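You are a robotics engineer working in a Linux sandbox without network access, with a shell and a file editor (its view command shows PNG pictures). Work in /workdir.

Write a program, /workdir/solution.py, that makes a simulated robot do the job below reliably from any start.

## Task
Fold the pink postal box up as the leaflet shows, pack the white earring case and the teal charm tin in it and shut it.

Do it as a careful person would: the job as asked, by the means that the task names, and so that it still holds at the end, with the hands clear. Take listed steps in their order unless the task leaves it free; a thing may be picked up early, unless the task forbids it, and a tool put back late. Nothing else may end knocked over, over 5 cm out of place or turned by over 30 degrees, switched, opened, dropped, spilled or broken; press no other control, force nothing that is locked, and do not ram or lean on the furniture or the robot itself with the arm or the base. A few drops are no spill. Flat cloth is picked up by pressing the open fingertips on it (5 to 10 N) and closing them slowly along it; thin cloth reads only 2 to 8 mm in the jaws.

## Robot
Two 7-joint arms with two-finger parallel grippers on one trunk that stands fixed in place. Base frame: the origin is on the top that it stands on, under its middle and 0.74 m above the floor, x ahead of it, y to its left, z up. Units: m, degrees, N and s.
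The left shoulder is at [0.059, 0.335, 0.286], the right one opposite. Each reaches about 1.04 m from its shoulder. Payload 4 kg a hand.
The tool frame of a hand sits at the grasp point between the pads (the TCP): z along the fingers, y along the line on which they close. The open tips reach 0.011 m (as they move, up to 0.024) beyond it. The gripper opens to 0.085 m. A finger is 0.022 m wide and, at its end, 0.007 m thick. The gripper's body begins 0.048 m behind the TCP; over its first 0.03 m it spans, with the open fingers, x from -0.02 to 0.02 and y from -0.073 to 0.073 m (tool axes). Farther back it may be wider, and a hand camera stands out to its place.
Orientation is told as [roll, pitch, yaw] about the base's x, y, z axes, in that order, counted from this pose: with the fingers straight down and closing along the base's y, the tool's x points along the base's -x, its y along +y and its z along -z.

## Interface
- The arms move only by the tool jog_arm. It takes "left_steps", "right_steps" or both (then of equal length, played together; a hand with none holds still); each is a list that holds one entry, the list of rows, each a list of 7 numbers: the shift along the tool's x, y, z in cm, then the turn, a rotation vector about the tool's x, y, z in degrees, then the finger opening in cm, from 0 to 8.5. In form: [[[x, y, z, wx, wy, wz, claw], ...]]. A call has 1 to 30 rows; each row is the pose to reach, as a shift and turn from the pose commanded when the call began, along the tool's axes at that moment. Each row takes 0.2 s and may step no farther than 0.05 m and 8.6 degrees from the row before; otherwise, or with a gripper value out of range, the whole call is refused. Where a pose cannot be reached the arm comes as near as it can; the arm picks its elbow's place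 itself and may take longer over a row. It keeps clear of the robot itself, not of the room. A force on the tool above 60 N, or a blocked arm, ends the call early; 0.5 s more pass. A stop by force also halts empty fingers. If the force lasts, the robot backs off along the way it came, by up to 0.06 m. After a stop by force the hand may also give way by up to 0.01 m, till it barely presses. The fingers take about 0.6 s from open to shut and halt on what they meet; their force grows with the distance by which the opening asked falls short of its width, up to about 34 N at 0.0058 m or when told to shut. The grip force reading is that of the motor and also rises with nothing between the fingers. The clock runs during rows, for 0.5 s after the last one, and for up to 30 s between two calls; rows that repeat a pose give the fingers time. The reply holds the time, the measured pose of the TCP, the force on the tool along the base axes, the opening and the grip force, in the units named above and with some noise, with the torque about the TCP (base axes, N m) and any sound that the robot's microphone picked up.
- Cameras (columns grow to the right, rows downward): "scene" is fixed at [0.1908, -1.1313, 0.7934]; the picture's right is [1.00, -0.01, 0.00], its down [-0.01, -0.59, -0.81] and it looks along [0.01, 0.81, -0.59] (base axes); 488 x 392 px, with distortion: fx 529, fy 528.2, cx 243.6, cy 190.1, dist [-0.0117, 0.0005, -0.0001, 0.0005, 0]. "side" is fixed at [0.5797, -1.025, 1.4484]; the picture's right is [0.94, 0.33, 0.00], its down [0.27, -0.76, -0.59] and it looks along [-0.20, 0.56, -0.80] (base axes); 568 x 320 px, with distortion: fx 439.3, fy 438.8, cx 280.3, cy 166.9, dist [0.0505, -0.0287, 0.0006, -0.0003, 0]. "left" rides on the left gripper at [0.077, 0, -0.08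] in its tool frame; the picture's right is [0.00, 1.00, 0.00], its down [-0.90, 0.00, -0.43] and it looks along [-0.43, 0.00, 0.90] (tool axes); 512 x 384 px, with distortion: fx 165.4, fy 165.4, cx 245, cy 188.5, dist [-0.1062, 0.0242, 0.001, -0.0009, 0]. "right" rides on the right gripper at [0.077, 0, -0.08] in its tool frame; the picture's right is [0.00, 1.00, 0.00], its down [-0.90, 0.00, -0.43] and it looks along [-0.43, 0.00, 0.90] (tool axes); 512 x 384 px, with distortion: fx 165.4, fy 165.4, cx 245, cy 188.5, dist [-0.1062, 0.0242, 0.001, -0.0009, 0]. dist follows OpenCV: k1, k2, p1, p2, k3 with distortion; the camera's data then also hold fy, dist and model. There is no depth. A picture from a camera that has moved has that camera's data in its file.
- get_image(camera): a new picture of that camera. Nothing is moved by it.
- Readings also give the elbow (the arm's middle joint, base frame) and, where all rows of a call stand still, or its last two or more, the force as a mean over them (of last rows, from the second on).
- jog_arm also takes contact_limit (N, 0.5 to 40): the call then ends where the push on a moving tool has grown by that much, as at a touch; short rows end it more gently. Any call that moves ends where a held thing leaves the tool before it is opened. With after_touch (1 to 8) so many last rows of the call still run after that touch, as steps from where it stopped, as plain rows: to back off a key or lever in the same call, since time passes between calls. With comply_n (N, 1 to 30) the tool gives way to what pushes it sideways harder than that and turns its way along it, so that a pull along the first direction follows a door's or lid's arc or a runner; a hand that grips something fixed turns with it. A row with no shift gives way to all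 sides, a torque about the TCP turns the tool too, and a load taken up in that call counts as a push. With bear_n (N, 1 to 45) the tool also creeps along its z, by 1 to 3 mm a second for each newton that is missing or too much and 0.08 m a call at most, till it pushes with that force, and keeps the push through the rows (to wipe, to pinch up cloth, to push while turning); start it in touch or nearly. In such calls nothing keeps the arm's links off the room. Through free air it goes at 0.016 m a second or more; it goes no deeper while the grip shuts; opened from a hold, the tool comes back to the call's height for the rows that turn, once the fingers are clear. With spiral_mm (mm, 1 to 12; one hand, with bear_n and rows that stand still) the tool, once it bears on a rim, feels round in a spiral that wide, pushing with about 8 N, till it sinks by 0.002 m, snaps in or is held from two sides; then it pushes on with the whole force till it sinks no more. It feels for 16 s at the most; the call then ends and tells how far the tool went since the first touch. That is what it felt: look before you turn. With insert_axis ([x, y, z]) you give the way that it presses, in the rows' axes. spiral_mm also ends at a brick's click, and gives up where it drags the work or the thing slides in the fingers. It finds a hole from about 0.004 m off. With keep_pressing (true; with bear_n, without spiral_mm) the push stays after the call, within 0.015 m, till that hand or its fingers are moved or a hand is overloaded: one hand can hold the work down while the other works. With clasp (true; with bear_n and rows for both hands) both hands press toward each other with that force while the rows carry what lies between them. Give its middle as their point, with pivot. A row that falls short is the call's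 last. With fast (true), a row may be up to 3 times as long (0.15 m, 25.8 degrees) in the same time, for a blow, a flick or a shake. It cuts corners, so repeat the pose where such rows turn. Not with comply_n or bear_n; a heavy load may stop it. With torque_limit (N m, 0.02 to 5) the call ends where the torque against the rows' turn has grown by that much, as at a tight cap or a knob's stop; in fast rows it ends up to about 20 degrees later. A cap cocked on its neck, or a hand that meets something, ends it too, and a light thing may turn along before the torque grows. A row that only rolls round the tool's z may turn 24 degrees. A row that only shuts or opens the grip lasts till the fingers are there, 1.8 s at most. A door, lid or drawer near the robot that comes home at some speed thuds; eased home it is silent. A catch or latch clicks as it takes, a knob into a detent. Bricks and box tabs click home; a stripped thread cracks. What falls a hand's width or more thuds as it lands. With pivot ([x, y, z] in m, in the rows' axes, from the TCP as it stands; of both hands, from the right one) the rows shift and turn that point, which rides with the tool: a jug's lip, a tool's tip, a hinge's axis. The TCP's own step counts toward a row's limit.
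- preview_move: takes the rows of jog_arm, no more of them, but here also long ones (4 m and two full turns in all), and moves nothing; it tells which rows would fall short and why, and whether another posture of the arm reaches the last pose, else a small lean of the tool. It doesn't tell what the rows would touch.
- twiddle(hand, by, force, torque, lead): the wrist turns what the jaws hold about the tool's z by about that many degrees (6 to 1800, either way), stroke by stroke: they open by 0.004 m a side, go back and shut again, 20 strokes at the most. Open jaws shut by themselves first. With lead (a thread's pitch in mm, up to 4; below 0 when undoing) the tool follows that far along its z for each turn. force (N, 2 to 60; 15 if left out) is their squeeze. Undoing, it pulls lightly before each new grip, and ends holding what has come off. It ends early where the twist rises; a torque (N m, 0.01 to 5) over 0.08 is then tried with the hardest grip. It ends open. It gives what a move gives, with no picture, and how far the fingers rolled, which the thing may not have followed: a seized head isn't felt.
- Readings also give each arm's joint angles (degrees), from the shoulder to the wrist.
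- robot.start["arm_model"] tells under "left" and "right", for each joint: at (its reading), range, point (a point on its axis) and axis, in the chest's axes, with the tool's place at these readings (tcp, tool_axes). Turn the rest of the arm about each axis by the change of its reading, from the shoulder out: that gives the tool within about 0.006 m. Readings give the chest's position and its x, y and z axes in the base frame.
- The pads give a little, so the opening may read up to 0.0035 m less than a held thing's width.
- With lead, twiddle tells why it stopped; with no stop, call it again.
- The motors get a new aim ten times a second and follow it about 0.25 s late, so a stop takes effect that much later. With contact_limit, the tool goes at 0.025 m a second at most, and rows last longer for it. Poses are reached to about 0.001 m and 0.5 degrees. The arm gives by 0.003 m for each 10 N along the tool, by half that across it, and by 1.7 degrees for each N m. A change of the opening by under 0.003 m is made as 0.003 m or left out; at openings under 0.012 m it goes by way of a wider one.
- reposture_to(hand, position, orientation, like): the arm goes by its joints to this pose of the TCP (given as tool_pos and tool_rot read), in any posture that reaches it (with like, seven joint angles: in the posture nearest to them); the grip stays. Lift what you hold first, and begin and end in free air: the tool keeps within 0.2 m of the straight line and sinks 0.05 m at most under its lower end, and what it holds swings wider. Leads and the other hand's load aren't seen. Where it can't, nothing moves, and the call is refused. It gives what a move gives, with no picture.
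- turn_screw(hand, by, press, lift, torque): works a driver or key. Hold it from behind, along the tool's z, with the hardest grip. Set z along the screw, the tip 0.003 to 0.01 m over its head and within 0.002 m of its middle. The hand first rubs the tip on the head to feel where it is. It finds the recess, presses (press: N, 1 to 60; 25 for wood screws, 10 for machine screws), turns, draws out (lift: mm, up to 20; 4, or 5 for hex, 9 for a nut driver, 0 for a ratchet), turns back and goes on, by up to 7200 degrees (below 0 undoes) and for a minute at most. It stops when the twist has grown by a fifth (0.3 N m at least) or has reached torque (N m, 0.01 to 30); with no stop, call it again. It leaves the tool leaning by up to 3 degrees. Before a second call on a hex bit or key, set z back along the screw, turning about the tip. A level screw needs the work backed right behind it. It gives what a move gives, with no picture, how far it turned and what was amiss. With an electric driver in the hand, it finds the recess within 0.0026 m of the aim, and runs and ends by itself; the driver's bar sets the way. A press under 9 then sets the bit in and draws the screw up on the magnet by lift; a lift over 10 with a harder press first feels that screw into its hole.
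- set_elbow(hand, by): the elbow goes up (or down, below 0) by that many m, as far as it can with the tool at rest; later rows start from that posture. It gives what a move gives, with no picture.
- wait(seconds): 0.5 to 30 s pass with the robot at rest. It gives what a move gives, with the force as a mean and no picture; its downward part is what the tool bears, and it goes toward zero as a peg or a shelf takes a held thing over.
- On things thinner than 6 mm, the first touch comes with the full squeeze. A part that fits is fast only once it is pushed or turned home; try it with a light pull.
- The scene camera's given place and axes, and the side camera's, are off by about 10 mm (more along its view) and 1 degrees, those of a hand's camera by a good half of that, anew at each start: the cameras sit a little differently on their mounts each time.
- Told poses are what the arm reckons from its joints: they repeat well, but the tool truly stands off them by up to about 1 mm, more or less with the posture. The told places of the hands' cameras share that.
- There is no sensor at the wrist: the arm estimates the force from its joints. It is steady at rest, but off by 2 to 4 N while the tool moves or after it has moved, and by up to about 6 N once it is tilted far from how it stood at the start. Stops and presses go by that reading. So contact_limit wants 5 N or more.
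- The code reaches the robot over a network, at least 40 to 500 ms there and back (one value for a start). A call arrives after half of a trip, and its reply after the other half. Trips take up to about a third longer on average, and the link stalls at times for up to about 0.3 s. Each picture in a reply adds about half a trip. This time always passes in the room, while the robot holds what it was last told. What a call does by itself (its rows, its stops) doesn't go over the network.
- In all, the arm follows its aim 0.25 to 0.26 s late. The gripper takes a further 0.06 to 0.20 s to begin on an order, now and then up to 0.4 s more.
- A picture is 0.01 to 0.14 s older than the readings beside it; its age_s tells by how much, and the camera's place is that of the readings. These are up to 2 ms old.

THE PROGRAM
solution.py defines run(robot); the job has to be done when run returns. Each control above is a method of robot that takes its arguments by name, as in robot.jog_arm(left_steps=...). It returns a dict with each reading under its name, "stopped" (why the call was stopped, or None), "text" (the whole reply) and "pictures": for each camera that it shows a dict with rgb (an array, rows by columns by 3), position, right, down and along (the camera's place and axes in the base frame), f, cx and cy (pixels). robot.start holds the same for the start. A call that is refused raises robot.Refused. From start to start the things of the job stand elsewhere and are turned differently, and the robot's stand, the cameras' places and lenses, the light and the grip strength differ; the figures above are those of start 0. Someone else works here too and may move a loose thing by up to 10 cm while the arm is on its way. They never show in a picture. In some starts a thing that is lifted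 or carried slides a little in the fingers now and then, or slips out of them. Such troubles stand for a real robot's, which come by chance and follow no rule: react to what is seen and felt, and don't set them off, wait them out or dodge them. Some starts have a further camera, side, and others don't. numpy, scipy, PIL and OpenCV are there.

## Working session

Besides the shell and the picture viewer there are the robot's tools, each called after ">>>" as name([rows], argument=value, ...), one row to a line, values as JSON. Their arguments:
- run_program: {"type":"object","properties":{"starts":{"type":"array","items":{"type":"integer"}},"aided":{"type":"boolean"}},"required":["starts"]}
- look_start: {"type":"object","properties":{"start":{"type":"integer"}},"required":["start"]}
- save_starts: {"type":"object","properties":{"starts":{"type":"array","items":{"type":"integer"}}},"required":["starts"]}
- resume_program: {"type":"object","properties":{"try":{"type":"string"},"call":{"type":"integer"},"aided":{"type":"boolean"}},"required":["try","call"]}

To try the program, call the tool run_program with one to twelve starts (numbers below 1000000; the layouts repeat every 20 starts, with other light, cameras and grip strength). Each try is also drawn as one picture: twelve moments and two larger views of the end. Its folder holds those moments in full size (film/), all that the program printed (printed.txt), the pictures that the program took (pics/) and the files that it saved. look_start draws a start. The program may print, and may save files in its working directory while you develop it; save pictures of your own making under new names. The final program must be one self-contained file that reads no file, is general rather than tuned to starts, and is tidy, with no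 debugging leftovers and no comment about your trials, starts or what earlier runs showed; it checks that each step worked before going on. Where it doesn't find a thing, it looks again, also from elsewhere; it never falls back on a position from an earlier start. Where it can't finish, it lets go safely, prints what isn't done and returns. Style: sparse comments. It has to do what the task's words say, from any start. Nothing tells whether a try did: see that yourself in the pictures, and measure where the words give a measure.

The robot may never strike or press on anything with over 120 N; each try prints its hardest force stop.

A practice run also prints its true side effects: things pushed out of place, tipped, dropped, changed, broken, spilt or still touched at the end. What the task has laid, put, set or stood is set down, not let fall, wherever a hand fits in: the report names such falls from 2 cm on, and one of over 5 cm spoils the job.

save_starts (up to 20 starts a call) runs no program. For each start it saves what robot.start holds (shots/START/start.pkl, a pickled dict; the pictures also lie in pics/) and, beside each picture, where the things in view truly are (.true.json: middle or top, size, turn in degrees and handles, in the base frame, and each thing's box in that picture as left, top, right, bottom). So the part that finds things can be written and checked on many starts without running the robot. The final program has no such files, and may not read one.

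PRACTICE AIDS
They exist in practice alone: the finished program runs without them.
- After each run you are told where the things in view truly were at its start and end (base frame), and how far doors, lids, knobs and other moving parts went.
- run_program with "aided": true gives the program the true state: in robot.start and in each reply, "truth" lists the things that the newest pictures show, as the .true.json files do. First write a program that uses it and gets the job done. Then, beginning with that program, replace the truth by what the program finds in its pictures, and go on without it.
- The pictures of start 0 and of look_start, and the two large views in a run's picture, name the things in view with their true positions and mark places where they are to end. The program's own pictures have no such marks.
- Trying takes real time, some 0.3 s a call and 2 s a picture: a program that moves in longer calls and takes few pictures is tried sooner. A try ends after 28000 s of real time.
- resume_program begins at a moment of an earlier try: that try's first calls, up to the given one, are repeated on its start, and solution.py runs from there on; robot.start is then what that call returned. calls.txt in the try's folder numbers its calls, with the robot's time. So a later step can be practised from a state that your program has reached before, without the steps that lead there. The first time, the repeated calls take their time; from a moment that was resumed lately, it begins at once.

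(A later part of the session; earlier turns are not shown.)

>>> run_program(starts=[401,402,403,404,407,408,409,410,413,415,417,419], aided=true)

```text
start 401: the program ran to its end; ended at 773 s after 420 calls; force stops 0; side effects: none; picture: runs/078_start401/film.png
truly, at the start (base frame, m): pink postal box middle [0.252, -0.139, 0.002], turned 90.0 degrees; white earring case middle [0.165, 0.114, 0.017], turned 94.0 degrees; pink postal box inside top [0.25, -0.139, 0.003], turned 90.0 degrees; teal charm tin middle [0.253, 0.12, 0.017], turned 94.0 degrees; pink postal box right front ear middle [0.345, -0.032, 0.002], turned to -0.0 degrees (shut 90.0, open 0.0); pink postal box left front ear middle [0.344, -0.246, 0.002], turned to -0.0 degrees (shut 90.0, open 0.0); order board middle [0.21, 0.117, 0.006], turned 94.0 degrees; pink postal box right side middle [0.252, -0.032, 0.002], turned to -0.0 degrees (shut 90.0, open 0.0); pink postal box inner wall middle [0.401, -0.139, 0.002], turned to -0.0 degrees (shut 90.0, open 0.0); pink postal box wall top middle [0.373, -0.139, 0.002], turned to -0.0 degrees (shut 90.0, open 0.0); pink postal box front wall middle [0.344, -0.139, 0.002], turned to -0.0 degrees (shut 90.0, open 0.0); pink postal box left side middle [0.252, -0.246, 0.002], turned to -0.0 degrees (shut 90.0, open 0.0)
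truly, at the end (base frame, m): pink postal box middle [0.243, -0.103, 0.002], turned -114.0 degrees; white earring case middle [0.228, -0.133, 0.012], turned -24.0 degrees; pink postal box inside top [0.244, -0.103, 0.003], turned -114.0 degrees; teal charm tin middle [0.256, -0.071, 0.012], turned -26.0 degrees; pink postal box left lid wing middle [0.278, -0.034, 0.033], turned to 89.4 degrees (shut 90.0, open 0.0); pink postal box left side middle [0.276, -0.028, 0.027], turned to 89.6 degrees (shut 90.0, open 0.0); pink postal box lid middle [0.249, -0.105, 0.052], turned to 92.7 degrees (shut 90.0, open 0.0); pink postal box wall top middle [0.185, -0.076, 0.053], turned to 82.6 degrees (shut 90.0, open 0.0); pink postal box left front ear middle [0.207, -0.029, 0.027], turned to 89.6 degrees (shut 90.0, open 0.0); pink postal box left back ear middle [0.322, -0.08, 0.027], turned to 89.4 degrees (shut 90.0, open 0.0); pink postal box lid flap middle [0.192, -0.08, 0.031], turned to 87.0 degrees (shut 90.0, open 0.0); pink postal box inner wall middle [0.188, -0.078, 0.028], turned to 96.5 degrees (shut 90.0, open 0.0); pink postal box front wall middle [0.182, -0.075, 0.027], turned to 89.5 degrees (shut 90.0, open 0.0); pink postal box back wall middle [0.305, -0.13, 0.027], turned to 87.5 degrees (shut 90.0, open 0.0); order board middle [0.209, 0.116, 0.006], turned 94.0 degrees; pink postal box right front ear middle [0.163, -0.124, 0.027], turned to 89.6 degrees (shut 90.0, open 0.0)
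truly, parts that move: pink postal box right front ear turns from 90 (shut) to 0 (open) degrees: -0 at the start, -24.5 to 146.5 on the way, 89.6 at the end; pink postal box left front ear turns from 90 (shut) to 0 (open) degrees: -0 at the start, -27.9 to 145.3 on the way, 89.6 at the end; pink postal box right side turns from 90 (shut) to 0 (open) degrees: -0 at the start, -0 to 145 on the way, 89.5 at the end; pink postal box inner wall turns from 90 (shut) to 0 (open) degrees: -0 at the start, -0 to 109.3 on the way, 96.5 at the end; pink postal box wall top turns from 90 (shut) to 0 (open) degrees: -0 at the start, -0 to 97.5 on the way, 82.6 at the end; pink postal box front wall turns from 90 (shut) to 0 (open) degrees: -0 at the start, -0 to 91.6 on the way, 89.5 at the end; pink postal box left side turns from 90 (shut) to 0 (open) degrees: -0 at the start, -0 to 146.4 on the way, 89.6 at the end; pink postal box left back ear turns from 90 (shut) to 0 (open) degrees: 0 at the start, -27.9 to 155.8 on the way, 89.4 at the end
The box is folded, packed and shut.

start 402: the program ran to its end; ended at 828 s after 420 calls; force stops 0; side effects: none; picture: runs/078_start402/film.png
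truly, at the start (base frame, m): pink postal box middle [0.203, -0.154, 0.002], turned 92.0 degrees; white earring case middle [0.228, 0.122, 0.017], turned 52.0 degrees; pink postal box inside top [0.201, -0.154, 0.003], turned 92.0 degrees; teal charm tin middle [0.297, 0.068, 0.017], turned 52.0 degrees; order board middle [0.264, 0.094, 0.006], turned 52.0 degrees; pink postal box right front ear middle [0.291, -0.043, 0.002], turned to -0.0 degrees (shut 90.0, open 0.0); pink postal box right side middle [0.198, -0.047, 0.002], turned to -0.0 degrees (shut 90.0, open 0.0); pink postal box left front ear middle [0.3, -0.257, 0.002], turned to -0.0 degrees (shut 90.0, open 0.0); pink postal box inner wall middle [0.352, -0.148, 0.002], turned to -0.0 degrees (shut 90.0, open 0.0); pink postal box wall top middle [0.324, -0.149, 0.002], turned to -0.0 degrees (shut 90.0, open 0.0); pink postal box front wall middle [0.295, -0.15, 0.002], turned to -0.0 degrees (shut 90.0, open 0.0); pink postal box right back ear middle [0.107, -0.051, 0.002], turned to 0.0 degrees (shut 90.0, open 0.0)
truly, at the end (base frame, m): pink postal box middle [0.245, -0.104, 0.002], turned -113.0 degrees; white earring case middle [0.234, -0.133, 0.012], turned -22.0 degrees; pink postal box inside top [0.247, -0.104, 0.003], turned -113.0 degrees; teal charm tin middle [0.26, -0.073, 0.012], turned -19.0 degrees; pink postal box left lid wing middle [0.278, -0.033, 0.031], turned to 88.5 degrees (shut 90.0, open 0.0); pink postal box left side middle [0.277, -0.028, 0.027], turned to 89.5 degrees (shut 90.0, open 0.0); pink postal box lid middle [0.25, -0.106, 0.05], turned to 92.8 degrees (shut 90.0, open 0.0); pink postal box wall top middle [0.187, -0.079, 0.053], turned to 81.5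 degrees (shut 90.0, open 0.0); pink postal box left front ear middle [0.207, -0.031, 0.027], turned to 89.6 degrees (shut 90.0, open 0.0); pink postal box left back ear middle [0.324, -0.079, 0.027], turned to 89.6 degrees (shut 90.0, open 0.0); pink postal box inner wall middle [0.19, -0.081, 0.028], turned to 97.6 degrees (shut 90.0, open 0.0); pink postal box lid flap middle [0.194, -0.082, 0.027], turned to 87.3 degrees (shut 90.0, open 0.0); pink postal box front wall middle [0.184, -0.078, 0.027], turned to 89.5 degrees (shut 90.0, open 0.0); pink postal box back wall middle [0.307, -0.129, 0.027], turned to 89.5 degrees (shut 90.0, open 0.0); order board middle [0.263, 0.095, 0.006], turned 52.0 degrees; pink postal box right front ear middle [0.167, -0.127, 0.027], turned to 89.6 degrees (shut 90.0, open 0.0)
truly, parts that move: pink postal box right front ear turns from 90 (shut) to 0 (open) degrees: -0 at the start, -25.7 to 145.7 on the way, 89.6 at the end; pink postal box right side turns from 90 (shut) to 0 (open) degrees: -0 at the start, -0 to 145.4 on the way, 89.6 at the end; pink postal box left front ear turns from 90 (shut) to 0 (open) degrees: -0 at the start, -27.9 to 143.1 on the way, 89.6 at the end; pink postal box inner wall turns from 90 (shut) to 0 (open) degrees: -0 at the start, -0 to 109.9 on the way, 97.6 at the end; pink postal box wall top turns from 90 (shut) to 0 (open) degrees: -0 at the start, -0 to 97.2 on the way, 81.5 at the end; pink postal box front wall turns from 90 (shut) to 0 (open) degrees: -0 at the start, -0 to 91.7 on the way, 89.5 at the end; pink postal box right back ear turns from 90 (shut) to 0 (open) degrees: 0 at the start, -25.7 to 151.5 on the way, 90.7 at the end; pink postal box left side turns from 90 (shut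) to 0 (open) degrees: -0 at the start, -0 to 146.5 on the way, 89.5 at the end
The box is folded, packed and shut.

start 403: the program ran to its end; ended at 813 s after 423 calls; force stops 0; side effects: none; picture: runs/078_start403/film.png
truly, at the start (base frame, m): pink postal box middle [0.303, -0.097, 0.002], turned 107.0 degrees; white earring case middle [0.273, 0.176, 0.017], turned -78.0 degrees; pink postal box inside top [0.301, -0.097, 0.003], turned 107.0 degrees; teal charm tin middle [0.187, 0.158, 0.017], turned -78.0 degrees; pink postal box left front ear middle [0.423, -0.171, 0.002], turned to -0.0 degrees (shut 90.0, open 0.0); pink postal box wall top middle [0.418, -0.061, 0.002], turned to -0.0 degrees (shut 90.0, open 0.0); pink postal box inner wall middle [0.445, -0.052, 0.002], turned to -0.0 degrees (shut 90.0, open 0.0); pink postal box front wall middle [0.391, -0.069, 0.002], turned to -0.0 degrees (shut 90.0, open 0.0); pink postal box left side middle [0.334, -0.199, 0.002], turned to -0.0 degrees (shut 90.0, open 0.0); pink postal box right front ear middle [0.359, 0.033, 0.002], turned to -0.0 degrees (shut 90.0, open 0.0); order board middle [0.229, 0.167, 0.006], turned -78.0 degrees; pink postal box right side middle [0.271, 0.005, 0.002], turned to -0.0 degrees (shut 90.0, open 0.0); pink postal box left back ear middle [0.247, -0.226, 0.002], turned to 0.0 degrees (shut 90.0, open 0.0); pink postal box back wall middle [0.214, -0.124, 0.002], turned to -0.0 degrees (shut 90.0, open 0.0); pink postal box right back ear middle [0.183, -0.022, 0.002], turned to 0.0 degrees (shut 90.0, open 0.0); pink postal box left lid wing middle [0.157, -0.243, 0.002], turned to 0.0 degrees (shut 90.0, open 0.0)
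truly, at the end (base frame, m): pink postal box middle [0.241, -0.101, 0.002], turned -113.0 degrees; white earring case middle [0.228, -0.132, 0.012], turned 158.0 degrees; pink postal box inside top [0.243, -0.101, 0.003], turned -113.0 degrees; teal charm tin middle [0.254, -0.07, 0.012], turned 160.0 degrees; pink postal box left lid wing middle [0.274, -0.03, 0.03], turned to 88.5 degrees (shut 90.0, open 0.0); pink postal box left side middle [0.273, -0.025, 0.027], turned to 89.6 degrees (shut 90.0, open 0.0); pink postal box lid middle [0.246, -0.103, 0.049], turned to 93.1 degrees (shut 90.0, open 0.0); pink postal box wall top middle [0.183, -0.076, 0.053], turned to 82.7 degrees (shut 90.0, open 0.0); pink postal box left front ear middle [0.203, -0.028, 0.027], turned to 89.6 degrees (shut 90.0, open 0.0); pink postal box left back ear middle [0.32, -0.076, 0.027], turned to 89.6 degrees (shut 90.0, open 0.0); pink postal box inner wall middle [0.186, -0.077, 0.028], turned to 96.4 degrees (shut 90.0, open 0.0); pink postal box lid flap middle [0.19, -0.079, 0.025], turned to 87.1 degrees (shut 90.0, open 0.0); order board middle [0.229, 0.167, 0.006], turned -79.0 degrees; pink postal box front wall middle [0.18, -0.074, 0.027], turned to 89.5 degrees (shut 90.0, open 0.0); pink postal box back wall middle [0.303, -0.127, 0.027], turned to 90.0 degrees (shut 90.0, open 0.0); pink postal box right front ear middle [0.162, -0.124, 0.027], turned to 89.6 degrees (shut 90.0, open 0.0)
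truly, parts that move: pink postal box left front ear turns from 90 (shut) to 0 (open) degrees: -0 at the start, -26.1 to 145.8 on the way, 89.6 at the end; pink postal box wall top turns from 90 (shut) to 0 (open) degrees: -0 at the start, -0 to 97.5 on the way, 82.7 at the end; pink postal box inner wall turns from 90 (shut) to 0 (open) degrees: -0 at the start, -0 to 109.6 on the way, 96.4 at the end; pink postal box front wall turns from 90 (shut) to 0 (open) degrees: -0 at the start, -0 to 91.7 on the way, 89.5 at the end; pink postal box left side turns from 90 (shut) to 0 (open) degrees: -0 at the start, -0 to 145.6 on the way, 89.6 at the end; pink postal box right front ear turns from 90 (shut) to 0 (open) degrees: -0 at the start, -26.4 to 145.5 on the way, 89.6 at the end; pink postal box right side turns from 90 (shut) to 0 (open) degrees: -0 at the start, -0 to 145.7 on the way, 89.6 at the end; pink postal box left back ear turns from 90 (shut) to 0 (open) degrees: 0 at the start, -26.1 to 151.3 on the way, 89.6 at the end
The box is folded, packed and shut.

start 404: the program ran to its end; ended at 793 s after 425 calls; force stops 0; side effects: none; picture: runs/078_start404/film.png
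truly, at the start (base frame, m): pink postal box middle [0.307, -0.156, 0.002], turned 112.0 degrees; white earring case middle [0.217, 0.107, 0.017], turned 107.0 degrees; pink postal box inside top [0.305, -0.157, 0.003], turned 112.0 degrees; teal charm tin middle [0.302, 0.132, 0.017], turned 107.0 degrees; pink postal box left front ear middle [0.433, -0.22, 0.002], turned to -0.0 degrees (shut 90.0, open 0.0); pink postal box left side middle [0.348, -0.256, 0.002], turned to -0.0 degrees (shut 90.0, open 0.0); order board middle [0.261, 0.12, 0.006], turned 107.0 degrees; pink postal box right front ear middle [0.352, -0.022, 0.002], turned to -0.0 degrees (shut 90.0, open 0.0); pink postal box left back ear middle [0.263, -0.29, 0.002], turned to 0.0 degrees (shut 90.0, open 0.0); pink postal box front wall middle [0.392, -0.121, 0.002], turned to -0.0 degrees (shut 90.0, open 0.0); pink postal box wall top middle [0.419, -0.11, 0.002], turned to -0.0 degrees (shut 90.0, open 0.0); pink postal box inner wall middle [0.445, -0.1, 0.002], turned to -0.0 degrees (shut 90.0, open 0.0); pink postal box right side middle [0.266, -0.057, 0.002], turned to -0.0 degrees (shut 90.0, open 0.0); pink postal box back wall middle [0.222, -0.191, 0.002], turned to -0.0 degrees (shut 90.0, open 0.0); pink postal box left lid wing middle [0.175, -0.314, 0.002], turned to 0.0 degrees (shut 90.0, open 0.0); pink postal box lid middle [0.141, -0.224, 0.002], turned to -0.0 degrees (shut 90.0, open 0.0)
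truly, at the end (base frame, m): pink postal box middle [0.241, -0.102, 0.002], turned -112.0 degrees; white earring case middle [0.23, -0.131, 0.012], turned -22.0 degrees; pink postal box inside top [0.243, -0.103, 0.003], turned -112.0 degrees; teal charm tin middle [0.254, -0.072, 0.012], turned -22.0 degrees; pink postal box left lid wing middle [0.273, -0.031, 0.031], turned to 88.0 degrees (shut 90.0, open 0.0); pink postal box left side middle [0.272, -0.027, 0.027], turned to 89.5 degrees (shut 90.0, open 0.0); pink postal box lid middle [0.246, -0.104, 0.05], turned to 92.5 degrees (shut 90.0, open 0.0); pink postal box wall top middle [0.183, -0.078, 0.053], turned to 82.4 degrees (shut 90.0, open 0.0); pink postal box left front ear middle [0.202, -0.03, 0.027], turned to 89.6 degrees (shut 90.0, open 0.0); pink postal box left back ear middle [0.32, -0.077, 0.027], turned to 89.7 degrees (shut 90.0, open 0.0); pink postal box inner wall middle [0.186, -0.08, 0.028], turned to 96.7 degrees (shut 90.0, open 0.0); pink postal box lid flap middle [0.189, -0.081, 0.026], turned to 87.7 degrees (shut 90.0, open 0.0); pink postal box front wall middle [0.179, -0.077, 0.027], turned to 89.5 degrees (shut 90.0, open 0.0); pink postal box back wall middle [0.303, -0.127, 0.027], turned to 90.2 degrees (shut 90.0, open 0.0); order board middle [0.261, 0.121, 0.006], turned 106.0 degrees; pink postal box right front ear middle [0.163, -0.127, 0.027], turned to 89.6 degrees (shut 90.0, open 0.0)
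truly, parts that move: pink postal box left front ear turns from 90 (shut) to 0 (open) degrees: -0 at the start, -27.9 to 144.8 on the way, 89.6 at the end; pink postal box left side turns from 90 (shut) to 0 (open) degrees: -0 at the start, -0 to 146.5 on the way, 89.5 at the end; pink postal box right front ear turns from 90 (shut) to 0 (open) degrees: -0 at the start, -22.6 to 145.1 on the way, 89.6 at the end; pink postal box left back ear turns from 90 (shut) to 0 (open) degrees: 0 at the start, -27.9 to 154 on the way, 89.7 at the end; pink postal box front wall turns from 90 (shut) to 0 (open) degrees: -0 at the start, -0 to 91.3 on the way, 89.5 at the end; pink postal box wall top turns from 90 (shut) to 0 (open) degrees: -0 at the start, -0 to 97.5 on the way, 82.4 at the end; pink postal box inner wall turns from 90 (shut) to 0 (open) degrees: -0 at the start, -0 to 102.9 on the way, 96.7 at the end; pink postal box right side turns from 90 (shut) to 0 (open) degrees: -0 at the start, -0 to 144.3 on the way, 89.5 at the end
The box is folded, packed and shut.

start 407: the program ran to its end; ended at 869 s after 435 calls; force stops 0; side effects: none; picture: runs/078_start407/film.png
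truly, at the start (base frame, m): pink postal box middle [0.256, -0.202, 0.002], turned 84.0 degrees; white earring case middle [0.314, 0.035, 0.017], turned -107.0 degrees; pink postal box inside top [0.254, -0.201, 0.003], turned 84.0 degrees; teal charm tin middle [0.23, 0.061, 0.017], turned -107.0 degrees; pink postal box right front ear middle [0.359, -0.105, 0.002], turned to -0.0 degrees (shut 90.0, open 0.0); order board middle [0.271, 0.048, 0.006], turned -107.0 degrees; pink postal box right side middle [0.267, -0.095, 0.002], turned to -0.0 degrees (shut 90.0, open 0.0); pink postal box inner wall middle [0.405, -0.217, 0.002], turned to -0.0 degrees (shut 90.0, open 0.0); pink postal box wall top middle [0.376, -0.214, 0.002], turned to -0.0 degrees (shut 90.0, open 0.0); pink postal box left front ear middle [0.337, -0.318, 0.002], turned to -0.0 degrees (shut 90.0, open 0.0); pink postal box front wall middle [0.348, -0.211, 0.002], turned to -0.0 degrees (shut 90.0, open 0.0); pink postal box right back ear middle [0.176, -0.086, 0.002], turned to 0.0 degrees (shut 90.0, open 0.0); pink postal box left side middle [0.245, -0.308, 0.002], turned to -0.0 degrees (shut 90.0, open 0.0); pink postal box back wall middle [0.164, -0.192, 0.002], turned to -0.0 degrees (shut 90.0, open 0.0)
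truly, at the end (base frame, m): pink postal box middle [0.248, -0.146, 0.002], turned -117.0 degrees; white earring case middle [0.233, -0.177, 0.012], turned 154.0 degrees; pink postal box inside top [0.25, -0.147, 0.003], turned -117.0 degrees; teal charm tin middle [0.263, -0.118, 0.012], turned 150.0 degrees; pink postal box left lid wing middle [0.286, -0.079, 0.03], turned to 88.7 degrees (shut 90.0, open 0.0); pink postal box left side middle [0.285, -0.073, 0.027], turned to 89.6 degrees (shut 90.0, open 0.0); pink postal box lid middle [0.253, -0.149, 0.049], turned to 93.4 degrees (shut 90.0, open 0.0); pink postal box wall top middle [0.191, -0.117, 0.053], turned to 82.4 degrees (shut 90.0, open 0.0); pink postal box left front ear middle [0.215, -0.071, 0.027], turned to 89.6 degrees (shut 90.0, open 0.0); pink postal box left back ear middle [0.329, -0.128, 0.027], turned to 89.6 degrees (shut 90.0, open 0.0); pink postal box inner wall middle [0.195, -0.119, 0.028], turned to 96.7 degrees (shut 90.0, open 0.0); pink postal box lid flap middle [0.198, -0.121, 0.025], turned to 86.7 degrees (shut 90.0, open 0.0); pink postal box front wall middle [0.188, -0.116, 0.027], turned to 89.5 degrees (shut 90.0, open 0.0); pink postal box back wall middle [0.307, -0.176, 0.027], turned to 89.7 degrees (shut 90.0, open 0.0); order board middle [0.272, 0.047, 0.006], turned -107.0 degrees; pink postal box right front ear middle [0.168, -0.164, 0.027], turned to 89.6 degrees (shut 90.0, open 0.0)
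truly, parts that move: pink postal box right front ear turns from 90 (shut) to 0 (open) degrees: -0 at the start, -26.8 to 146.1 on the way, 89.6 at the end; pink postal box right side turns from 90 (shut) to 0 (open) degrees: -0 at the start, -0 to 145.8 on the way, 89.6 at the end; pink postal box inner wall turns from 90 (shut) to 0 (open) degrees: -0 at the start, -0 to 108.8 on the way, 96.7 at the end; pink postal box wall top turns from 90 (shut) to 0 (open) degrees: -0 at the start, -0 to 97.3 on the way, 82.4 at the end; pink postal box left front ear turns from 90 (shut) to 0 (open) degrees: -0 at the start, -25.5 to 145.4 on the way, 89.6 at the end; pink postal box front wall turns from 90 (shut) to 0 (open) degrees: -0 at the start, -0 to 91.2 on the way, 89.5 at the end; pink postal box right back ear turns from 90 (shut) to 0 (open) degrees: 0 at the start, -26.7 to 153.2 on the way, 89.6 at the end; pink postal box left side turns from 90 (shut) to 0 (open) degrees: -0 at the start, -0 to 145.4 on the way, 89.6 at the end
The box is folded, packed and shut.

start 408: the program ran to its end; ended at 928 s after 425 calls; force stops 0; side effects: none; picture: runs/078_start408/film.png
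truly, at the start (base frame, m): pink postal box middle [0.303, -0.129, 0.002], turned 78.0 degrees; white earring case middle [0.184, 0.119, 0.017], turned 76.0 degrees; pink postal box inside top [0.301, -0.129, 0.003], turned 78.0 degrees; teal charm tin middle [0.27, 0.098, 0.017], turned 76.0 degrees; pink postal box left front ear middle [0.372, -0.253, 0.002], turned to -0.0 degrees (shut 90.0, open 0.0); pink postal box inner wall middle [0.449, -0.16, 0.002], turned to -0.0 degrees (shut 90.0, open 0.0); pink postal box wall top middle [0.421, -0.154, 0.002], turned to -0.0 degrees (shut 90.0, open 0.0); pink postal box front wall middle [0.393, -0.148, 0.002], turned to -0.0 degrees (shut 90.0, open 0.0); pink postal box right front ear middle [0.415, -0.043, 0.002], turned to -0.0 degrees (shut 90.0, open 0.0); pink postal box right side middle [0.325, -0.024, 0.002], turned to -0.0 degrees (shut 90.0, open 0.0); pink postal box left side middle [0.281, -0.234, 0.002], turned to -0.0 degrees (shut 90.0, open 0.0); order board middle [0.228, 0.108, 0.006], turned 76.0 degrees; pink postal box right back ear middle [0.235, -0.006, 0.002], turned to 0.0 degrees (shut 90.0, open 0.0); pink postal box left back ear middle [0.191, -0.215, 0.002], turned to 0.0 degrees (shut 90.0, open 0.0); pink postal box back wall middle [0.212, -0.11, 0.002], turned to -0.0 degrees (shut 90.0, open 0.0); pink postal box right lid wing middle [0.144, 0.002, 0.002], turned to 0.0 degrees (shut 90.0, open 0.0)
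truly, at the end (base frame, m): pink postal box middle [0.245, -0.102, 0.002], turned -112.0 degrees; pink postal box inside top [0.246, -0.102, 0.003], turned -112.0 degrees; pink postal box left lid wing middle [0.277, -0.031, 0.031], turned to 88.7 degrees (shut 90.0, open 0.0); pink postal box left side middle [0.276, -0.026, 0.027], turned to 89.5 degrees (shut 90.0, open 0.0); pink postal box lid middle [0.25, -0.104, 0.05], turned to 93.0 degrees (shut 90.0, open 0.0); pink postal box wall top middle [0.186, -0.077, 0.053], turned to 81.7 degrees (shut 90.0, open 0.0); pink postal box left front ear middle [0.206, -0.029, 0.027], turned to 89.6 degrees (shut 90.0, open 0.0); pink postal box left back ear middle [0.324, -0.076, 0.027], turned to 89.6 degrees (shut 90.0, open 0.0); pink postal box inner wall middle [0.19, -0.079, 0.028], turned to 97.4 degrees (shut 90.0, open 0.0); pink postal box lid flap middle [0.193, -0.08, 0.026], turned to 87.1 degrees (shut 90.0, open 0.0); pink postal box front wall middle [0.183, -0.076, 0.027], turned to 89.5 degrees (shut 90.0, open 0.0); pink postal box back wall middle [0.307, -0.127, 0.027], turned to 89.3 degrees (shut 90.0, open 0.0); order board middle [0.227, 0.109, 0.006], turned 76.0 degrees; pink postal box right back ear middle [0.283, -0.175, 0.027], turned to 89.6 degrees (shut 90.0, open 0.0); pink postal box right lid wing middle [0.219, -0.174, 0.031], turned to 89.1 degrees (shut 90.0, open 0.0); pink postal box right side middle [0.214, -0.177, 0.027], turned to 89.5 degrees (shut 90.0, open 0.0)
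truly, parts that move: pink postal box left front ear turns from 90 (shut) to 0 (open) degrees: -0 at the start, -27.8 to 145.4 on the way, 89.6 at the end; pink postal box inner wall turns from 90 (shut) to 0 (open) degrees: -0 at the start, -0 to 110.4 on the way, 97.4 at the end; pink postal box wall top turns from 90 (shut) to 0 (open) degrees: -0 at the start, -0 to 97.3 on the way, 81.7 at the end; pink postal box front wall turns from 90 (shut) to 0 (open) degrees: -0 at the start, -0 to 91.1 on the way, 89.5 at the end; pink postal box right front ear turns from 90 (shut) to 0 (open) degrees: -0 at the start, -26.9 to 144.4 on the way, 89.6 at the end; pink postal box right side turns from 90 (shut) to 0 (open) degrees: -0 at the start, -0 to 145.8 on the way, 89.5 at the end; pink postal box left side turns from 90 (shut) to 0 (open) degrees: -0 at the start, -0 to 146.2 on the way, 89.5 at the end; pink postal box right back ear turns from 90 (shut) to 0 (open) degrees: 0 at the start, -26.9 to 151.5 on the way, 89.6 at the end
The box is folded, packed and shut.

start 409: the program ran to its end; ended at 800 s after 414 calls; force stops 0; side effects: none; picture: runs/078_start409/film.png
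truly, at the start (base frame, m): pink postal box middle [0.238, -0.12, 0.002], turned 92.0 degrees; white earring case middle [0.232, 0.166, 0.017], turned 131.0 degrees; pink postal box inside top [0.237, -0.12, 0.003], turned 92.0 degrees; teal charm tin middle [0.298, 0.224, 0.017], turned 131.0 degrees; pink postal box inner wall middle [0.388, -0.113, 0.002], turned to -0.0 degrees (shut 90.0, open 0.0); pink postal box wall top middle [0.359, -0.115, 0.002], turned to -0.0 degrees (shut 90.0, open 0.0); pink postal box front wall middle [0.33, -0.116, 0.002], turned to -0.0 degrees (shut 90.0, open 0.0); pink postal box left front ear middle [0.335, -0.223, 0.002], turned to -0.0 degrees (shut 90.0, open 0.0); pink postal box right front ear middle [0.326, -0.009, 0.002], turned to -0.0 degrees (shut 90.0, open 0.0); order board middle [0.266, 0.196, 0.006], turned 131.0 degrees; pink postal box left side middle [0.243, -0.227, 0.002], turned to -0.0 degrees (shut 90.0, open 0.0); pink postal box right side middle [0.234, -0.013, 0.002], turned to -0.0 degrees (shut 90.0, open 0.0); pink postal box back wall middle [0.146, -0.123, 0.002], turned to -0.0 degrees (shut 90.0, open 0.0); pink postal box left back ear middle [0.151, -0.23, 0.002], turned to 0.0 degrees (shut 90.0, open 0.0); pink postal box right back ear middle [0.142, -0.016, 0.002], turned to 0.0 degrees (shut 90.0, open 0.0)
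truly, at the end (base frame, m): pink postal box middle [0.238, -0.1, 0.002], turned -109.0 degrees; white earring case middle [0.226, -0.132, 0.012], turned -19.0 degrees; pink postal box inside top [0.24, -0.1, 0.003], turned -109.0 degrees; teal charm tin middle [0.246, -0.07, 0.012], turned -18.0 degrees; pink postal box left lid wing middle [0.268, -0.028, 0.033], turned to 88.6 degrees (shut 90.0, open 0.0); pink postal box left side middle [0.265, -0.022, 0.027], turned to 89.6 degrees (shut 90.0, open 0.0); pink postal box lid middle [0.245, -0.102, 0.052], turned to 93.1 degrees (shut 90.0, open 0.0); pink postal box wall top middle [0.178, -0.079, 0.053], turned to 82.2 degrees (shut 90.0, open 0.0); pink postal box left back ear middle [0.316, -0.07, 0.027], turned to 89.4 degrees (shut 90.0, open 0.0); pink postal box left front ear middle [0.195, -0.03, 0.027], turned to 89.6 degrees (shut 90.0, open 0.0); order board middle [0.267, 0.195, 0.006], turned 131.0 degrees; pink postal box lid flap middle [0.186, -0.082, 0.03], turned to 86.6 degrees (shut 90.0, open 0.0); pink postal box inner wall middle [0.182, -0.08, 0.028], turned to 96.9 degrees (shut 90.0, open 0.0); pink postal box back wall middle [0.302, -0.122, 0.027], turned to 87.5 degrees (shut 90.0, open 0.0); pink postal box front wall middle [0.175, -0.078, 0.027], turned to 89.5 degrees (shut 90.0, open 0.0); pink postal box right back ear middle [0.281, -0.171, 0.027], turned to 89.4 degrees (shut 90.0, open 0.0)
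truly, parts that move: pink postal box inner wall turns from 90 (shut) to 0 (open) degrees: -0 at the start, -0 to 105.8 on the way, 96.9 at the end; pink postal box wall top turns from 90 (shut) to 0 (open) degrees: -0 at the start, -0 to 97.4 on the way, 82.2 at the end; pink postal box front wall turns from 90 (shut) to 0 (open) degrees: -0 at the start, -0 to 90.9 on the way, 89.5 at the end; pink postal box left front ear turns from 90 (shut) to 0 (open) degrees: -0 at the start, -27.6 to 146.5 on the way, 89.6 at the end; pink postal box right front ear turns from 90 (shut) to 0 (open) degrees: -0 at the start, -25.5 to 146.4 on the way, 89.6 at the end; pink postal box left side turns from 90 (shut) to 0 (open) degrees: -0 at the start, -0 to 146.1 on the way, 89.6 at the end; pink postal box right side turns from 90 (shut) to 0 (open) degrees: -0 at the start, -0 to 145.3 on the way, 89.6 at the end; pink postal box back wall turns from 90 (shut) to 0 (open) degrees: -0 at the start, -0 to 90.5 on the way, 87.5 at the end
The box is folded, packed and shut.

start 410: the program ran to its end; ended at 776 s after 408 calls; force stops 0; side effects: none; picture: runs/078_start410/film.png
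truly, at the start (base frame, m): pink postal box middle [0.294, -0.085, 0.002], turned 109.0 degrees; white earring case middle [0.286, 0.159, 0.017], turned 92.0 degrees; pink postal box inside top [0.292, -0.085, 0.003], turned 109.0 degrees; teal charm tin middle [0.374, 0.162, 0.017], turned 92.0 degrees; pink postal box left front ear middle [0.417, -0.155, 0.002], turned to -0.0 degrees (shut 90.0, open 0.0); pink postal box left side middle [0.329, -0.186, 0.002], turned to -0.0 degrees (shut 90.0, open 0.0); order board middle [0.331, 0.16, 0.006], turned 92.0 degrees; pink postal box front wall middle [0.381, -0.054, 0.002], turned to -0.0 degrees (shut 90.0, open 0.0); pink postal box wall top middle [0.409, -0.045, 0.002], turned to -0.0 degrees (shut 90.0, open 0.0); pink postal box inner wall middle [0.435, -0.035, 0.002], turned to -0.0 degrees (shut 90.0, open 0.0); pink postal box right front ear middle [0.346, 0.047, 0.002], turned to -0.0 degrees (shut 90.0, open 0.0); pink postal box left back ear middle [0.243, -0.216, 0.002], turned to 0.0 degrees (shut 90.0, open 0.0); pink postal box back wall middle [0.207, -0.115, 0.002], turned to -0.0 degrees (shut 90.0, open 0.0); pink postal box right side middle [0.259, 0.017, 0.002], turned to -0.0 degrees (shut 90.0, open 0.0); pink postal box left lid wing middle [0.153, -0.235, 0.002], turned to 0.0 degrees (shut 90.0, open 0.0); pink postal box right back ear middle [0.172, -0.014, 0.002], turned to 0.0 degrees (shut 90.0, open 0.0)
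truly, at the end (base frame, m): pink postal box middle [0.241, -0.101, 0.002], turned -111.0 degrees; white earring case middle [0.229, -0.133, 0.012], turned -20.0 degrees; pink postal box inside top [0.243, -0.102, 0.003], turned -111.0 degrees; teal charm tin middle [0.251, -0.072, 0.012], turned -16.0 degrees; pink postal box left lid wing middle [0.273, -0.03, 0.033], turned to 87.9 degrees (shut 90.0, open 0.0); pink postal box left side middle [0.27, -0.025, 0.027], turned to 89.6 degrees (shut 90.0, open 0.0); pink postal box lid middle [0.248, -0.104, 0.052], turned to 93.1 degrees (shut 90.0, open 0.0); pink postal box wall top middle [0.182, -0.079, 0.053], turned to 82.5 degrees (shut 90.0, open 0.0); pink postal box left front ear middle [0.2, -0.03, 0.027], turned to 89.6 degrees (shut 90.0, open 0.0); pink postal box left back ear middle [0.319, -0.074, 0.027], turned to 89.4 degrees (shut 90.0, open 0.0); pink postal box lid flap middle [0.189, -0.082, 0.03], turned to 86.6 degrees (shut 90.0, open 0.0); pink postal box inner wall middle [0.185, -0.08, 0.028], turned to 96.6 degrees (shut 90.0, open 0.0); pink postal box front wall middle [0.179, -0.078, 0.027], turned to 89.5 degrees (shut 90.0, open 0.0); pink postal box back wall middle [0.304, -0.125, 0.027], turned to 87.5 degrees (shut 90.0, open 0.0); order board middle [0.332, 0.158, 0.006], turned 92.0 degrees; pink postal box right front ear middle [0.163, -0.128, 0.027], turned to 89.6 degrees (shut 90.0, open 0.0)
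truly, parts that move: pink postal box left front ear turns from 90 (shut) to 0 (open) degrees: -0 at the start, -27.9 to 146.2 on the way, 89.6 at the end; pink postal box left side turns from 90 (shut) to 0 (open) degrees: -0 at the start, -0 to 146.4 on the way, 89.6 at the end; pink postal box front wall turns from 90 (shut) to 0 (open) degrees: -0 at the start, -0 to 91.2 on the way, 89.5 at the end; pink postal box wall top turns from 90 (shut) to 0 (open) degrees: -0 at the start, -0 to 97.4 on the way, 82.5 at the end; pink postal box inner wall turns from 90 (shut) to 0 (open) degrees: -0 at the start, -0 to 110.2 on the way, 96.6 at the end; pink postal box right front ear turns from 90 (shut) to 0 (open) degrees: -0 at the start, -27.9 to 145.2 on the way, 89.6 at the end; pink postal box left back ear turns from 90 (shut) to 0 (open) degrees: 0 at the start, -27.9 to 152.7 on the way, 89.4 at the end; pink postal box back wall turns from 90 (shut) to 0 (open) degrees: -0 at the start, -0.4 to 90.5 on the way, 87.5 at the end
The box is folded, packed and shut.

start 413: the program ran to its end; ended at 933 s after 428 calls; force stops 0; side effects: none; picture: runs/078_start413/film.png
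truly, at the start (base frame, m): pink postal box middle [0.258, -0.109, 0.002], turned 27.0 degrees; white earring case middle [0.515, 0.085, 0.017], turned -133.0 degrees; pink postal box inside top [0.257, -0.108, 0.003], turned 27.0 degrees; teal charm tin middle [0.45, 0.144, 0.017], turned -133.0 degrees; order board middle [0.481, 0.115, 0.006], turned -133.0 degrees; pink postal box right front ear middle [0.396, -0.142, 0.002], turned to -0.0 degrees (shut 90.0, open 0.0); pink postal box inner wall middle [0.327, -0.242, 0.002], turned to -0.0 degrees (shut 90.0, open 0.0); pink postal box wall top middle [0.314, -0.217, 0.002], turned to -0.0 degrees (shut 90.0, open 0.0); pink postal box front wall middle [0.301, -0.191, 0.002], turned to -0.0 degrees (shut 90.0, open 0.0); pink postal box right lid wing middle [0.26, 0.097, 0.002], turned to 0.0 degrees (shut 90.0, open 0.0); pink postal box right back ear middle [0.311, 0.021, 0.002], turned to 0.0 degrees (shut 90.0, open 0.0); pink postal box right side middle [0.353, -0.06, 0.002], turned to -0.0 degrees (shut 90.0, open 0.0); pink postal box left front ear middle [0.206, -0.24, 0.002], turned to -0.0 degrees (shut 90.0, open 0.0); pink postal box lid middle [0.176, 0.05, 0.002], turned to -0.0 degrees (shut 90.0, open 0.0); pink postal box back wall middle [0.216, -0.027, 0.002], turned to -0.0 degrees (shut 90.0, open 0.0); pink postal box lid flap middle [0.138, 0.123, 0.002], turned to 0.0 degrees (shut 90.0, open 0.0)
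truly, at the end (base frame, m): pink postal box middle [0.244, -0.101, 0.002], turned -111.0 degrees; white earring case middle [0.234, -0.132, 0.012], turned -21.0 degrees; pink postal box inside top [0.246, -0.102, 0.003], turned -111.0 degrees; teal charm tin middle [0.257, -0.071, 0.012], turned -11.0 degrees; pink postal box left lid wing middle [0.275, -0.031, 0.033], turned to 89.5 degrees (shut 90.0, open 0.0); pink postal box left side middle [0.273, -0.025, 0.027], turned to 89.6 degrees (shut 90.0, open 0.0); pink postal box lid middle [0.251, -0.104, 0.052], turned to 92.9 degrees (shut 90.0, open 0.0); pink postal box wall top middle [0.185, -0.079, 0.053], turned to 82.0 degrees (shut 90.0, open 0.0); pink postal box left front ear middle [0.203, -0.03, 0.027], turned to 89.6 degrees (shut 90.0, open 0.0); pink postal box left back ear middle [0.322, -0.074, 0.027], turned to 89.4 degrees (shut 90.0, open 0.0); pink postal box lid flap middle [0.193, -0.082, 0.03], turned to 86.8 degrees (shut 90.0, open 0.0); pink postal box inner wall middle [0.188, -0.08, 0.028], turned to 97.1 degrees (shut 90.0, open 0.0); pink postal box front wall middle [0.182, -0.078, 0.027], turned to 89.5 degrees (shut 90.0, open 0.0); pink postal box back wall middle [0.307, -0.125, 0.027], turned to 87.5 degrees (shut 90.0, open 0.0); pink postal box right front ear middle [0.166, -0.128, 0.027], turned to 89.6 degrees (shut 90.0, open 0.0); pink postal box right back ear middle [0.285, -0.173, 0.027], turned to 89.4 degrees (shut 90.0, open 0.0)
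truly, parts that move: pink postal box right front ear turns from 90 (shut) to 0 (open) degrees: -0 at the start, -27.8 to 146.2 on the way, 89.6 at the end; pink postal box inner wall turns from 90 (shut) to 0 (open) degrees: -0 at the start, -0 to 109.8 on the way, 97.1 at the end; pink postal box wall top turns from 90 (shut) to 0 (open) degrees: -0 at the start, -0 to 97.5 on the way, 82 at the end; pink postal box front wall turns from 90 (shut) to 0 (open) degrees: -0 at the start, -0 to 90.8 on the way, 89.5 at the end; pink postal box right lid wing turns from 90 (shut) to 0 (open) degrees: 0 at the start, 0 to 152.6 on the way, 89.8 at the end; pink postal box right back ear turns from 90 (shut) to 0 (open) degrees: 0 at the start, -27.7 to 151.8 on the way, 89.4 at the end; pink postal box right side turns from 90 (shut) to 0 (open) degrees: -0 at the start, -0 to 146.2 on the way, 89.6 at the end; pink postal box left front ear turns from 90 (shut) to 0 (open) degrees: -0 at the start, -27.9 to 146.7 on the way, 89.6 at the end
The box is folded, packed and shut.

start 415: the program ran to its end; ended at 892 s after 448 calls; force stops 0; side effects: none; picture: runs/078_start415/film.png
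truly, at the start (base frame, m): pink postal box middle [0.133, -0.197, 0.002], turned 50.0 degrees; white earring case middle [0.237, 0.024, 0.017], turned 37.0 degrees; pink postal box inside top [0.131, -0.196, 0.003], turned 50.0 degrees; teal charm tin middle [0.29, -0.046, 0.017], turned 37.0 degrees; order board middle [0.264, -0.012, 0.006], turned 37.0 degrees; pink postal box right front ear middle [0.273, -0.176, 0.002], turned to -0.0 degrees (shut 90.0, open 0.0); pink postal box right side middle [0.202, -0.116, 0.002], turned to -0.0 degrees (shut 90.0, open 0.0); pink postal box right back ear middle [0.132, -0.056, 0.002], turned to 0.0 degrees (shut 90.0, open 0.0); pink postal box inner wall middle [0.247, -0.294, 0.002], turned to -0.0 degrees (shut 90.0, open 0.0); pink postal box front wall middle [0.203, -0.257, 0.002], turned to -0.0 degrees (shut 90.0, open 0.0); pink postal box wall top middle [0.225, -0.276, 0.002], turned to -0.0 degrees (shut 90.0, open 0.0); pink postal box left front ear middle [0.134, -0.339, 0.002], turned to -0.0 degrees (shut 90.0, open 0.0); pink postal box right lid wing middle [0.056, -0.006, 0.002], turned to 0.0 degrees (shut 90.0, open 0.0); pink postal box back wall middle [0.062, -0.138, 0.002], turned to -0.0 degrees (shut 90.0, open 0.0)
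truly, at the end (base frame, m): pink postal box middle [0.131, -0.201, 0.002], turned -114.0 degrees; white earring case middle [0.119, -0.232, 0.012], turned -24.0 degrees; pink postal box inside top [0.133, -0.202, 0.003], turned -114.0 degrees; teal charm tin middle [0.144, -0.172, 0.012], turned -21.0 degrees; pink postal box left back ear middle [0.211, -0.179, 0.027], turned to 89.5 degrees (shut 90.0, open 0.0); pink postal box left lid wing middle [0.167, -0.132, 0.03], turned to 88.0 degrees (shut 90.0, open 0.0); pink postal box left side middle [0.164, -0.127, 0.027], turned to 89.8 degrees (shut 90.0, open 0.0); order board middle [0.264, -0.012, 0.006], turned 37.0 degrees; pink postal box lid middle [0.138, -0.204, 0.049], turned to 95.4 degrees (shut 90.0, open 0.0); pink postal box back wall middle [0.193, -0.229, 0.027], turned to 87.7 degrees (shut 90.0, open 0.0); pink postal box left front ear middle [0.094, -0.128, 0.027], turned to 89.6 degrees (shut 90.0, open 0.0); pink postal box wall top middle [0.073, -0.176, 0.053], turned to 82.7 degrees (shut 90.0, open 0.0); pink postal box right back ear middle [0.168, -0.276, 0.027], turned to 89.5 degrees (shut 90.0, open 0.0); pink postal box lid flap middle [0.081, -0.179, 0.025], turned to 84.4 degrees (shut 90.0, open 0.0); pink postal box inner wall middle [0.077, -0.177, 0.028], turned to 96.4 degrees (shut 90.0, open 0.0); pink postal box front wall middle [0.07, -0.174, 0.027], turned to 89.5 degrees (shut 90.0, open 0.0)
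truly, parts that move: pink postal box right front ear turns from 90 (shut) to 0 (open) degrees: -0 at the start, -27 to 146.3 on the way, 89.6 at the end; pink postal box right side turns from 90 (shut) to 0 (open) degrees: -0 at the start, -0 to 145.9 on the way, 89.8 at the end; pink postal box right back ear turns from 90 (shut) to 0 (open) degrees: 0 at the start, -27 to 150.2 on the way, 89.5 at the end; pink postal box inner wall turns from 90 (shut) to 0 (open) degrees: -0 at the start, -0 to 109.6 on the way, 96.4 at the end; pink postal box front wall turns from 90 (shut) to 0 (open) degrees: -0 at the start, -0 to 91.3 on the way, 89.5 at the end; pink postal box wall top turns from 90 (shut) to 0 (open) degrees: -0 at the start, -0 to 97.3 on the way, 82.7 at the end; pink postal box left front ear turns from 90 (shut) to 0 (open) degrees: -0 at the start, -27.9 to 143.3 on the way, 89.6 at the end; pink postal box right lid wing turns from 90 (shut) to 0 (open) degrees: 0 at the start, 0 to 151.2 on the way, 88.5 at the end
The box is folded, packed and shut.

start 417: the program ran to its end; ended at 824 s after 438 calls; force stops 0; side effects: none; picture: runs/078_start417/film.png
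truly, at the start (base frame, m): pink postal box middle [0.266, -0.162, 0.002], turned 101.0 degrees; white earring case middle [0.297, 0.185, 0.017], turned 3.0 degrees; pink postal box inside top [0.264, -0.162, 0.003], turned 101.0 degrees; teal charm tin middle [0.301, 0.097, 0.017], turned 3.0 degrees; pink postal box left front ear middle [0.377, -0.249, 0.002], turned to -0.0 degrees (shut 90.0, open 0.0); order board middle [0.299, 0.14, 0.006], turned 3.0 degrees; pink postal box left side middle [0.286, -0.267, 0.002], turned to -0.0 degrees (shut 90.0, open 0.0); pink postal box inner wall middle [0.413, -0.133, 0.002], turned to -0.0 degrees (shut 90.0, open 0.0); pink postal box wall top middle [0.385, -0.139, 0.002], turned to -0.0 degrees (shut 90.0, open 0.0); pink postal box front wall middle [0.357, -0.144, 0.002], turned to -0.0 degrees (shut 90.0, open 0.0); pink postal box right front ear middle [0.336, -0.039, 0.002], turned to -0.0 degrees (shut 90.0, open 0.0); pink postal box left back ear middle [0.196, -0.285, 0.002], turned to 0.0 degrees (shut 90.0, open 0.0); pink postal box back wall middle [0.175, -0.18, 0.002], turned to -0.0 degrees (shut 90.0, open 0.0); pink postal box right side middle [0.245, -0.057, 0.002], turned to -0.0 degrees (shut 90.0, open 0.0); pink postal box left lid wing middle [0.105, -0.291, 0.002], turned to 0.0 degrees (shut 90.0, open 0.0)
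truly, at the end (base frame, m): pink postal box middle [0.242, -0.102, 0.002], turned -114.0 degrees; white earring case middle [0.228, -0.134, 0.012], turned 157.0 degrees; pink postal box inside top [0.244, -0.103, 0.003], turned -114.0 degrees; teal charm tin middle [0.254, -0.073, 0.012], turned 162.0 degrees; pink postal box left lid wing middle [0.277, -0.033, 0.033], turned to 88.6 degrees (shut 90.0, open 0.0); pink postal box left side middle [0.275, -0.028, 0.027], turned to 89.6 degrees (shut 90.0, open 0.0); pink postal box lid middle [0.249, -0.105, 0.052], turned to 93.1 degrees (shut 90.0, open 0.0); pink postal box wall top middle [0.184, -0.077, 0.053], turned to 82.7 degrees (shut 90.0, open 0.0); pink postal box left front ear middle [0.205, -0.029, 0.027], turned to 89.6 degrees (shut 90.0, open 0.0); pink postal box left back ear middle [0.321, -0.079, 0.027], turned to 89.4 degrees (shut 90.0, open 0.0); pink postal box lid flap middle [0.191, -0.08, 0.03], turned to 86.6 degrees (shut 90.0, open 0.0); pink postal box inner wall middle [0.187, -0.079, 0.028], turned to 96.4 degrees (shut 90.0, open 0.0); pink postal box front wall middle [0.181, -0.076, 0.027], turned to 89.5 degrees (shut 90.0, open 0.0); order board middle [0.3, 0.139, 0.006], turned 2.0 degrees; pink postal box back wall middle [0.304, -0.13, 0.027], turned to 87.5 degrees (shut 90.0, open 0.0); pink postal box right front ear middle [0.163, -0.125, 0.027], turned to 89.6 degrees (shut 90.0, open 0.0)
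truly, parts that move: pink postal box left front ear turns from 90 (shut) to 0 (open) degrees: -0 at the start, -27.2 to 144.5 on the way, 89.6 at the end; pink postal box left side turns from 90 (shut) to 0 (open) degrees: -0 at the start, -0 to 146 on the way, 89.6 at the end; pink postal box inner wall turns from 90 (shut) to 0 (open) degrees: -0 at the start, -0 to 110.7 on the way, 96.4 at the end; pink postal box wall top turns from 90 (shut) to 0 (open) degrees: -0 at the start, -0 to 97.1 on the way, 82.7 at the end; pink postal box front wall turns from 90 (shut) to 0 (open) degrees: -0 at the start, -0 to 91.8 on the way, 89.5 at the end; pink postal box right front ear turns from 90 (shut) to 0 (open) degrees: -0 at the start, -27.3 to 146 on the way, 89.6 at the end; pink postal box left back ear turns from 90 (shut) to 0 (open) degrees: 0 at the start, -27.2 to 152.5 on the way, 89.4 at the end; pink postal box back wall turns from 90 (shut) to 0 (open) degrees: -0 at the start, -0.1 to 90.5 on the way, 87.5 at the end
The box is folded, packed and shut.

start 419: the program ran to its end; ended at 842 s after 429 calls; force stops 0; side effects: none; picture: runs/078_start419/film.png
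truly, at the start (base frame, m): pink postal box middle [0.253, -0.165, 0.002], turned 91.0 degrees; white earring case middle [0.246, 0.168, 0.017], turned 36.0 degrees; pink postal box inside top [0.251, -0.165, 0.003], turned 91.0 degrees; teal charm tin middle [0.297, 0.097, 0.017], turned 36.0 degrees; pink postal box left front ear middle [0.347, -0.271, 0.002], turned to -0.0 degrees (shut 90.0, open 0.0); pink postal box right front ear middle [0.344, -0.057, 0.002], turned to -0.0 degrees (shut 90.0, open 0.0); pink postal box inner wall middle [0.403, -0.164, 0.002], turned to -0.0 degrees (shut 90.0, open 0.0); order board middle [0.272, 0.132, 0.006], turned 36.0 degrees; pink postal box wall top middle [0.374, -0.164, 0.002], turned to -0.0 degrees (shut 90.0, open 0.0); pink postal box front wall middle [0.345, -0.164, 0.002], turned to -0.0 degrees (shut 90.0, open 0.0); pink postal box left side middle [0.254, -0.272, 0.002], turned to -0.0 degrees (shut 90.0, open 0.0); pink postal box right side middle [0.252, -0.058, 0.002], turned to -0.0 degrees (shut 90.0, open 0.0); pink postal box left back ear middle [0.162, -0.273, 0.002], turned to 0.0 degrees (shut 90.0, open 0.0); pink postal box right back ear middle [0.16, -0.059, 0.002], turned to 0.0 degrees (shut 90.0, open 0.0); pink postal box back wall middle [0.161, -0.166, 0.002], turned to -0.0 degrees (shut 90.0, open 0.0)
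truly, at the end (base frame, m): pink postal box middle [0.24, -0.102, 0.002], turned -109.0 degrees; white earring case middle [0.228, -0.135, 0.012], turned 162.0 degrees; pink postal box inside top [0.242, -0.102, 0.003], turned -109.0 degrees; teal charm tin middle [0.249, -0.07, 0.012], turned 159.0 degrees; pink postal box left lid wing middle [0.27, -0.029, 0.032], turned to 88.0 degrees (shut 90.0, open 0.0); pink postal box left side middle [0.266, -0.024, 0.027], turned to 89.6 degrees (shut 90.0, open 0.0); pink postal box lid middle [0.247, -0.104, 0.051], turned to 93.8 degrees (shut 90.0, open 0.0); pink postal box wall top middle [0.18, -0.081, 0.053], turned to 82.8 degrees (shut 90.0, open 0.0); pink postal box left back ear middle [0.317, -0.072, 0.027], turned to 89.4 degrees (shut 90.0, open 0.0); pink postal box left front ear middle [0.197, -0.032, 0.027], turned to 89.6 degrees (shut 90.0, open 0.0); pink postal box inner wall middle [0.184, -0.082, 0.028], turned to 96.3 degrees (shut 90.0, open 0.0); order board middle [0.272, 0.133, 0.006], turned 36.0 degrees; pink postal box back wall middle [0.304, -0.123, 0.027], turned to 87.6 degrees (shut 90.0, open 0.0); pink postal box front wall middle [0.177, -0.08, 0.027], turned to 89.5 degrees (shut 90.0, open 0.0); pink postal box right back ear middle [0.284, -0.172, 0.027], turned to 89.4 degrees (shut 90.0, open 0.0); pink postal box right front ear middle [0.164, -0.131, 0.027], turned to 89.6 degrees (shut 90.0, open 0.0)
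truly, parts that move: pink postal box left front ear turns from 90 (shut) to 0 (open) degrees: -0 at the start, -24.9 to 145.9 on the way, 89.6 at the end; pink postal box right front ear turns from 90 (shut) to 0 (open) degrees: -0 at the start, -25.4 to 146 on the way, 89.6 at the end; pink postal box inner wall turns from 90 (shut) to 0 (open) degrees: -0 at the start, -0 to 109 on the way, 96.3 at the end; pink postal box wall top turns from 90 (shut) to 0 (open) degrees: -0 at the start, -0 to 97.4 on the way, 82.8 at the end; pink postal box front wall turns from 90 (shut) to 0 (open) degrees: -0 at the start, -0 to 91.4 on the way, 89.5 at the end; pink postal box left side turns from 90 (shut) to 0 (open) degrees: -0 at the start, -0 to 145.1 on the way, 89.6 at the end; pink postal box right side turns from 90 (shut) to 0 (open) degrees: -0 at the start, -0 to 145.3 on the way, 89.6 at the end; pink postal box left back ear turns from 90 (shut) to 0 (open) degrees: 0 at the start, -24.8 to 152.7 on the way, 89.4 at the end
The box is folded, packed and shut.
```

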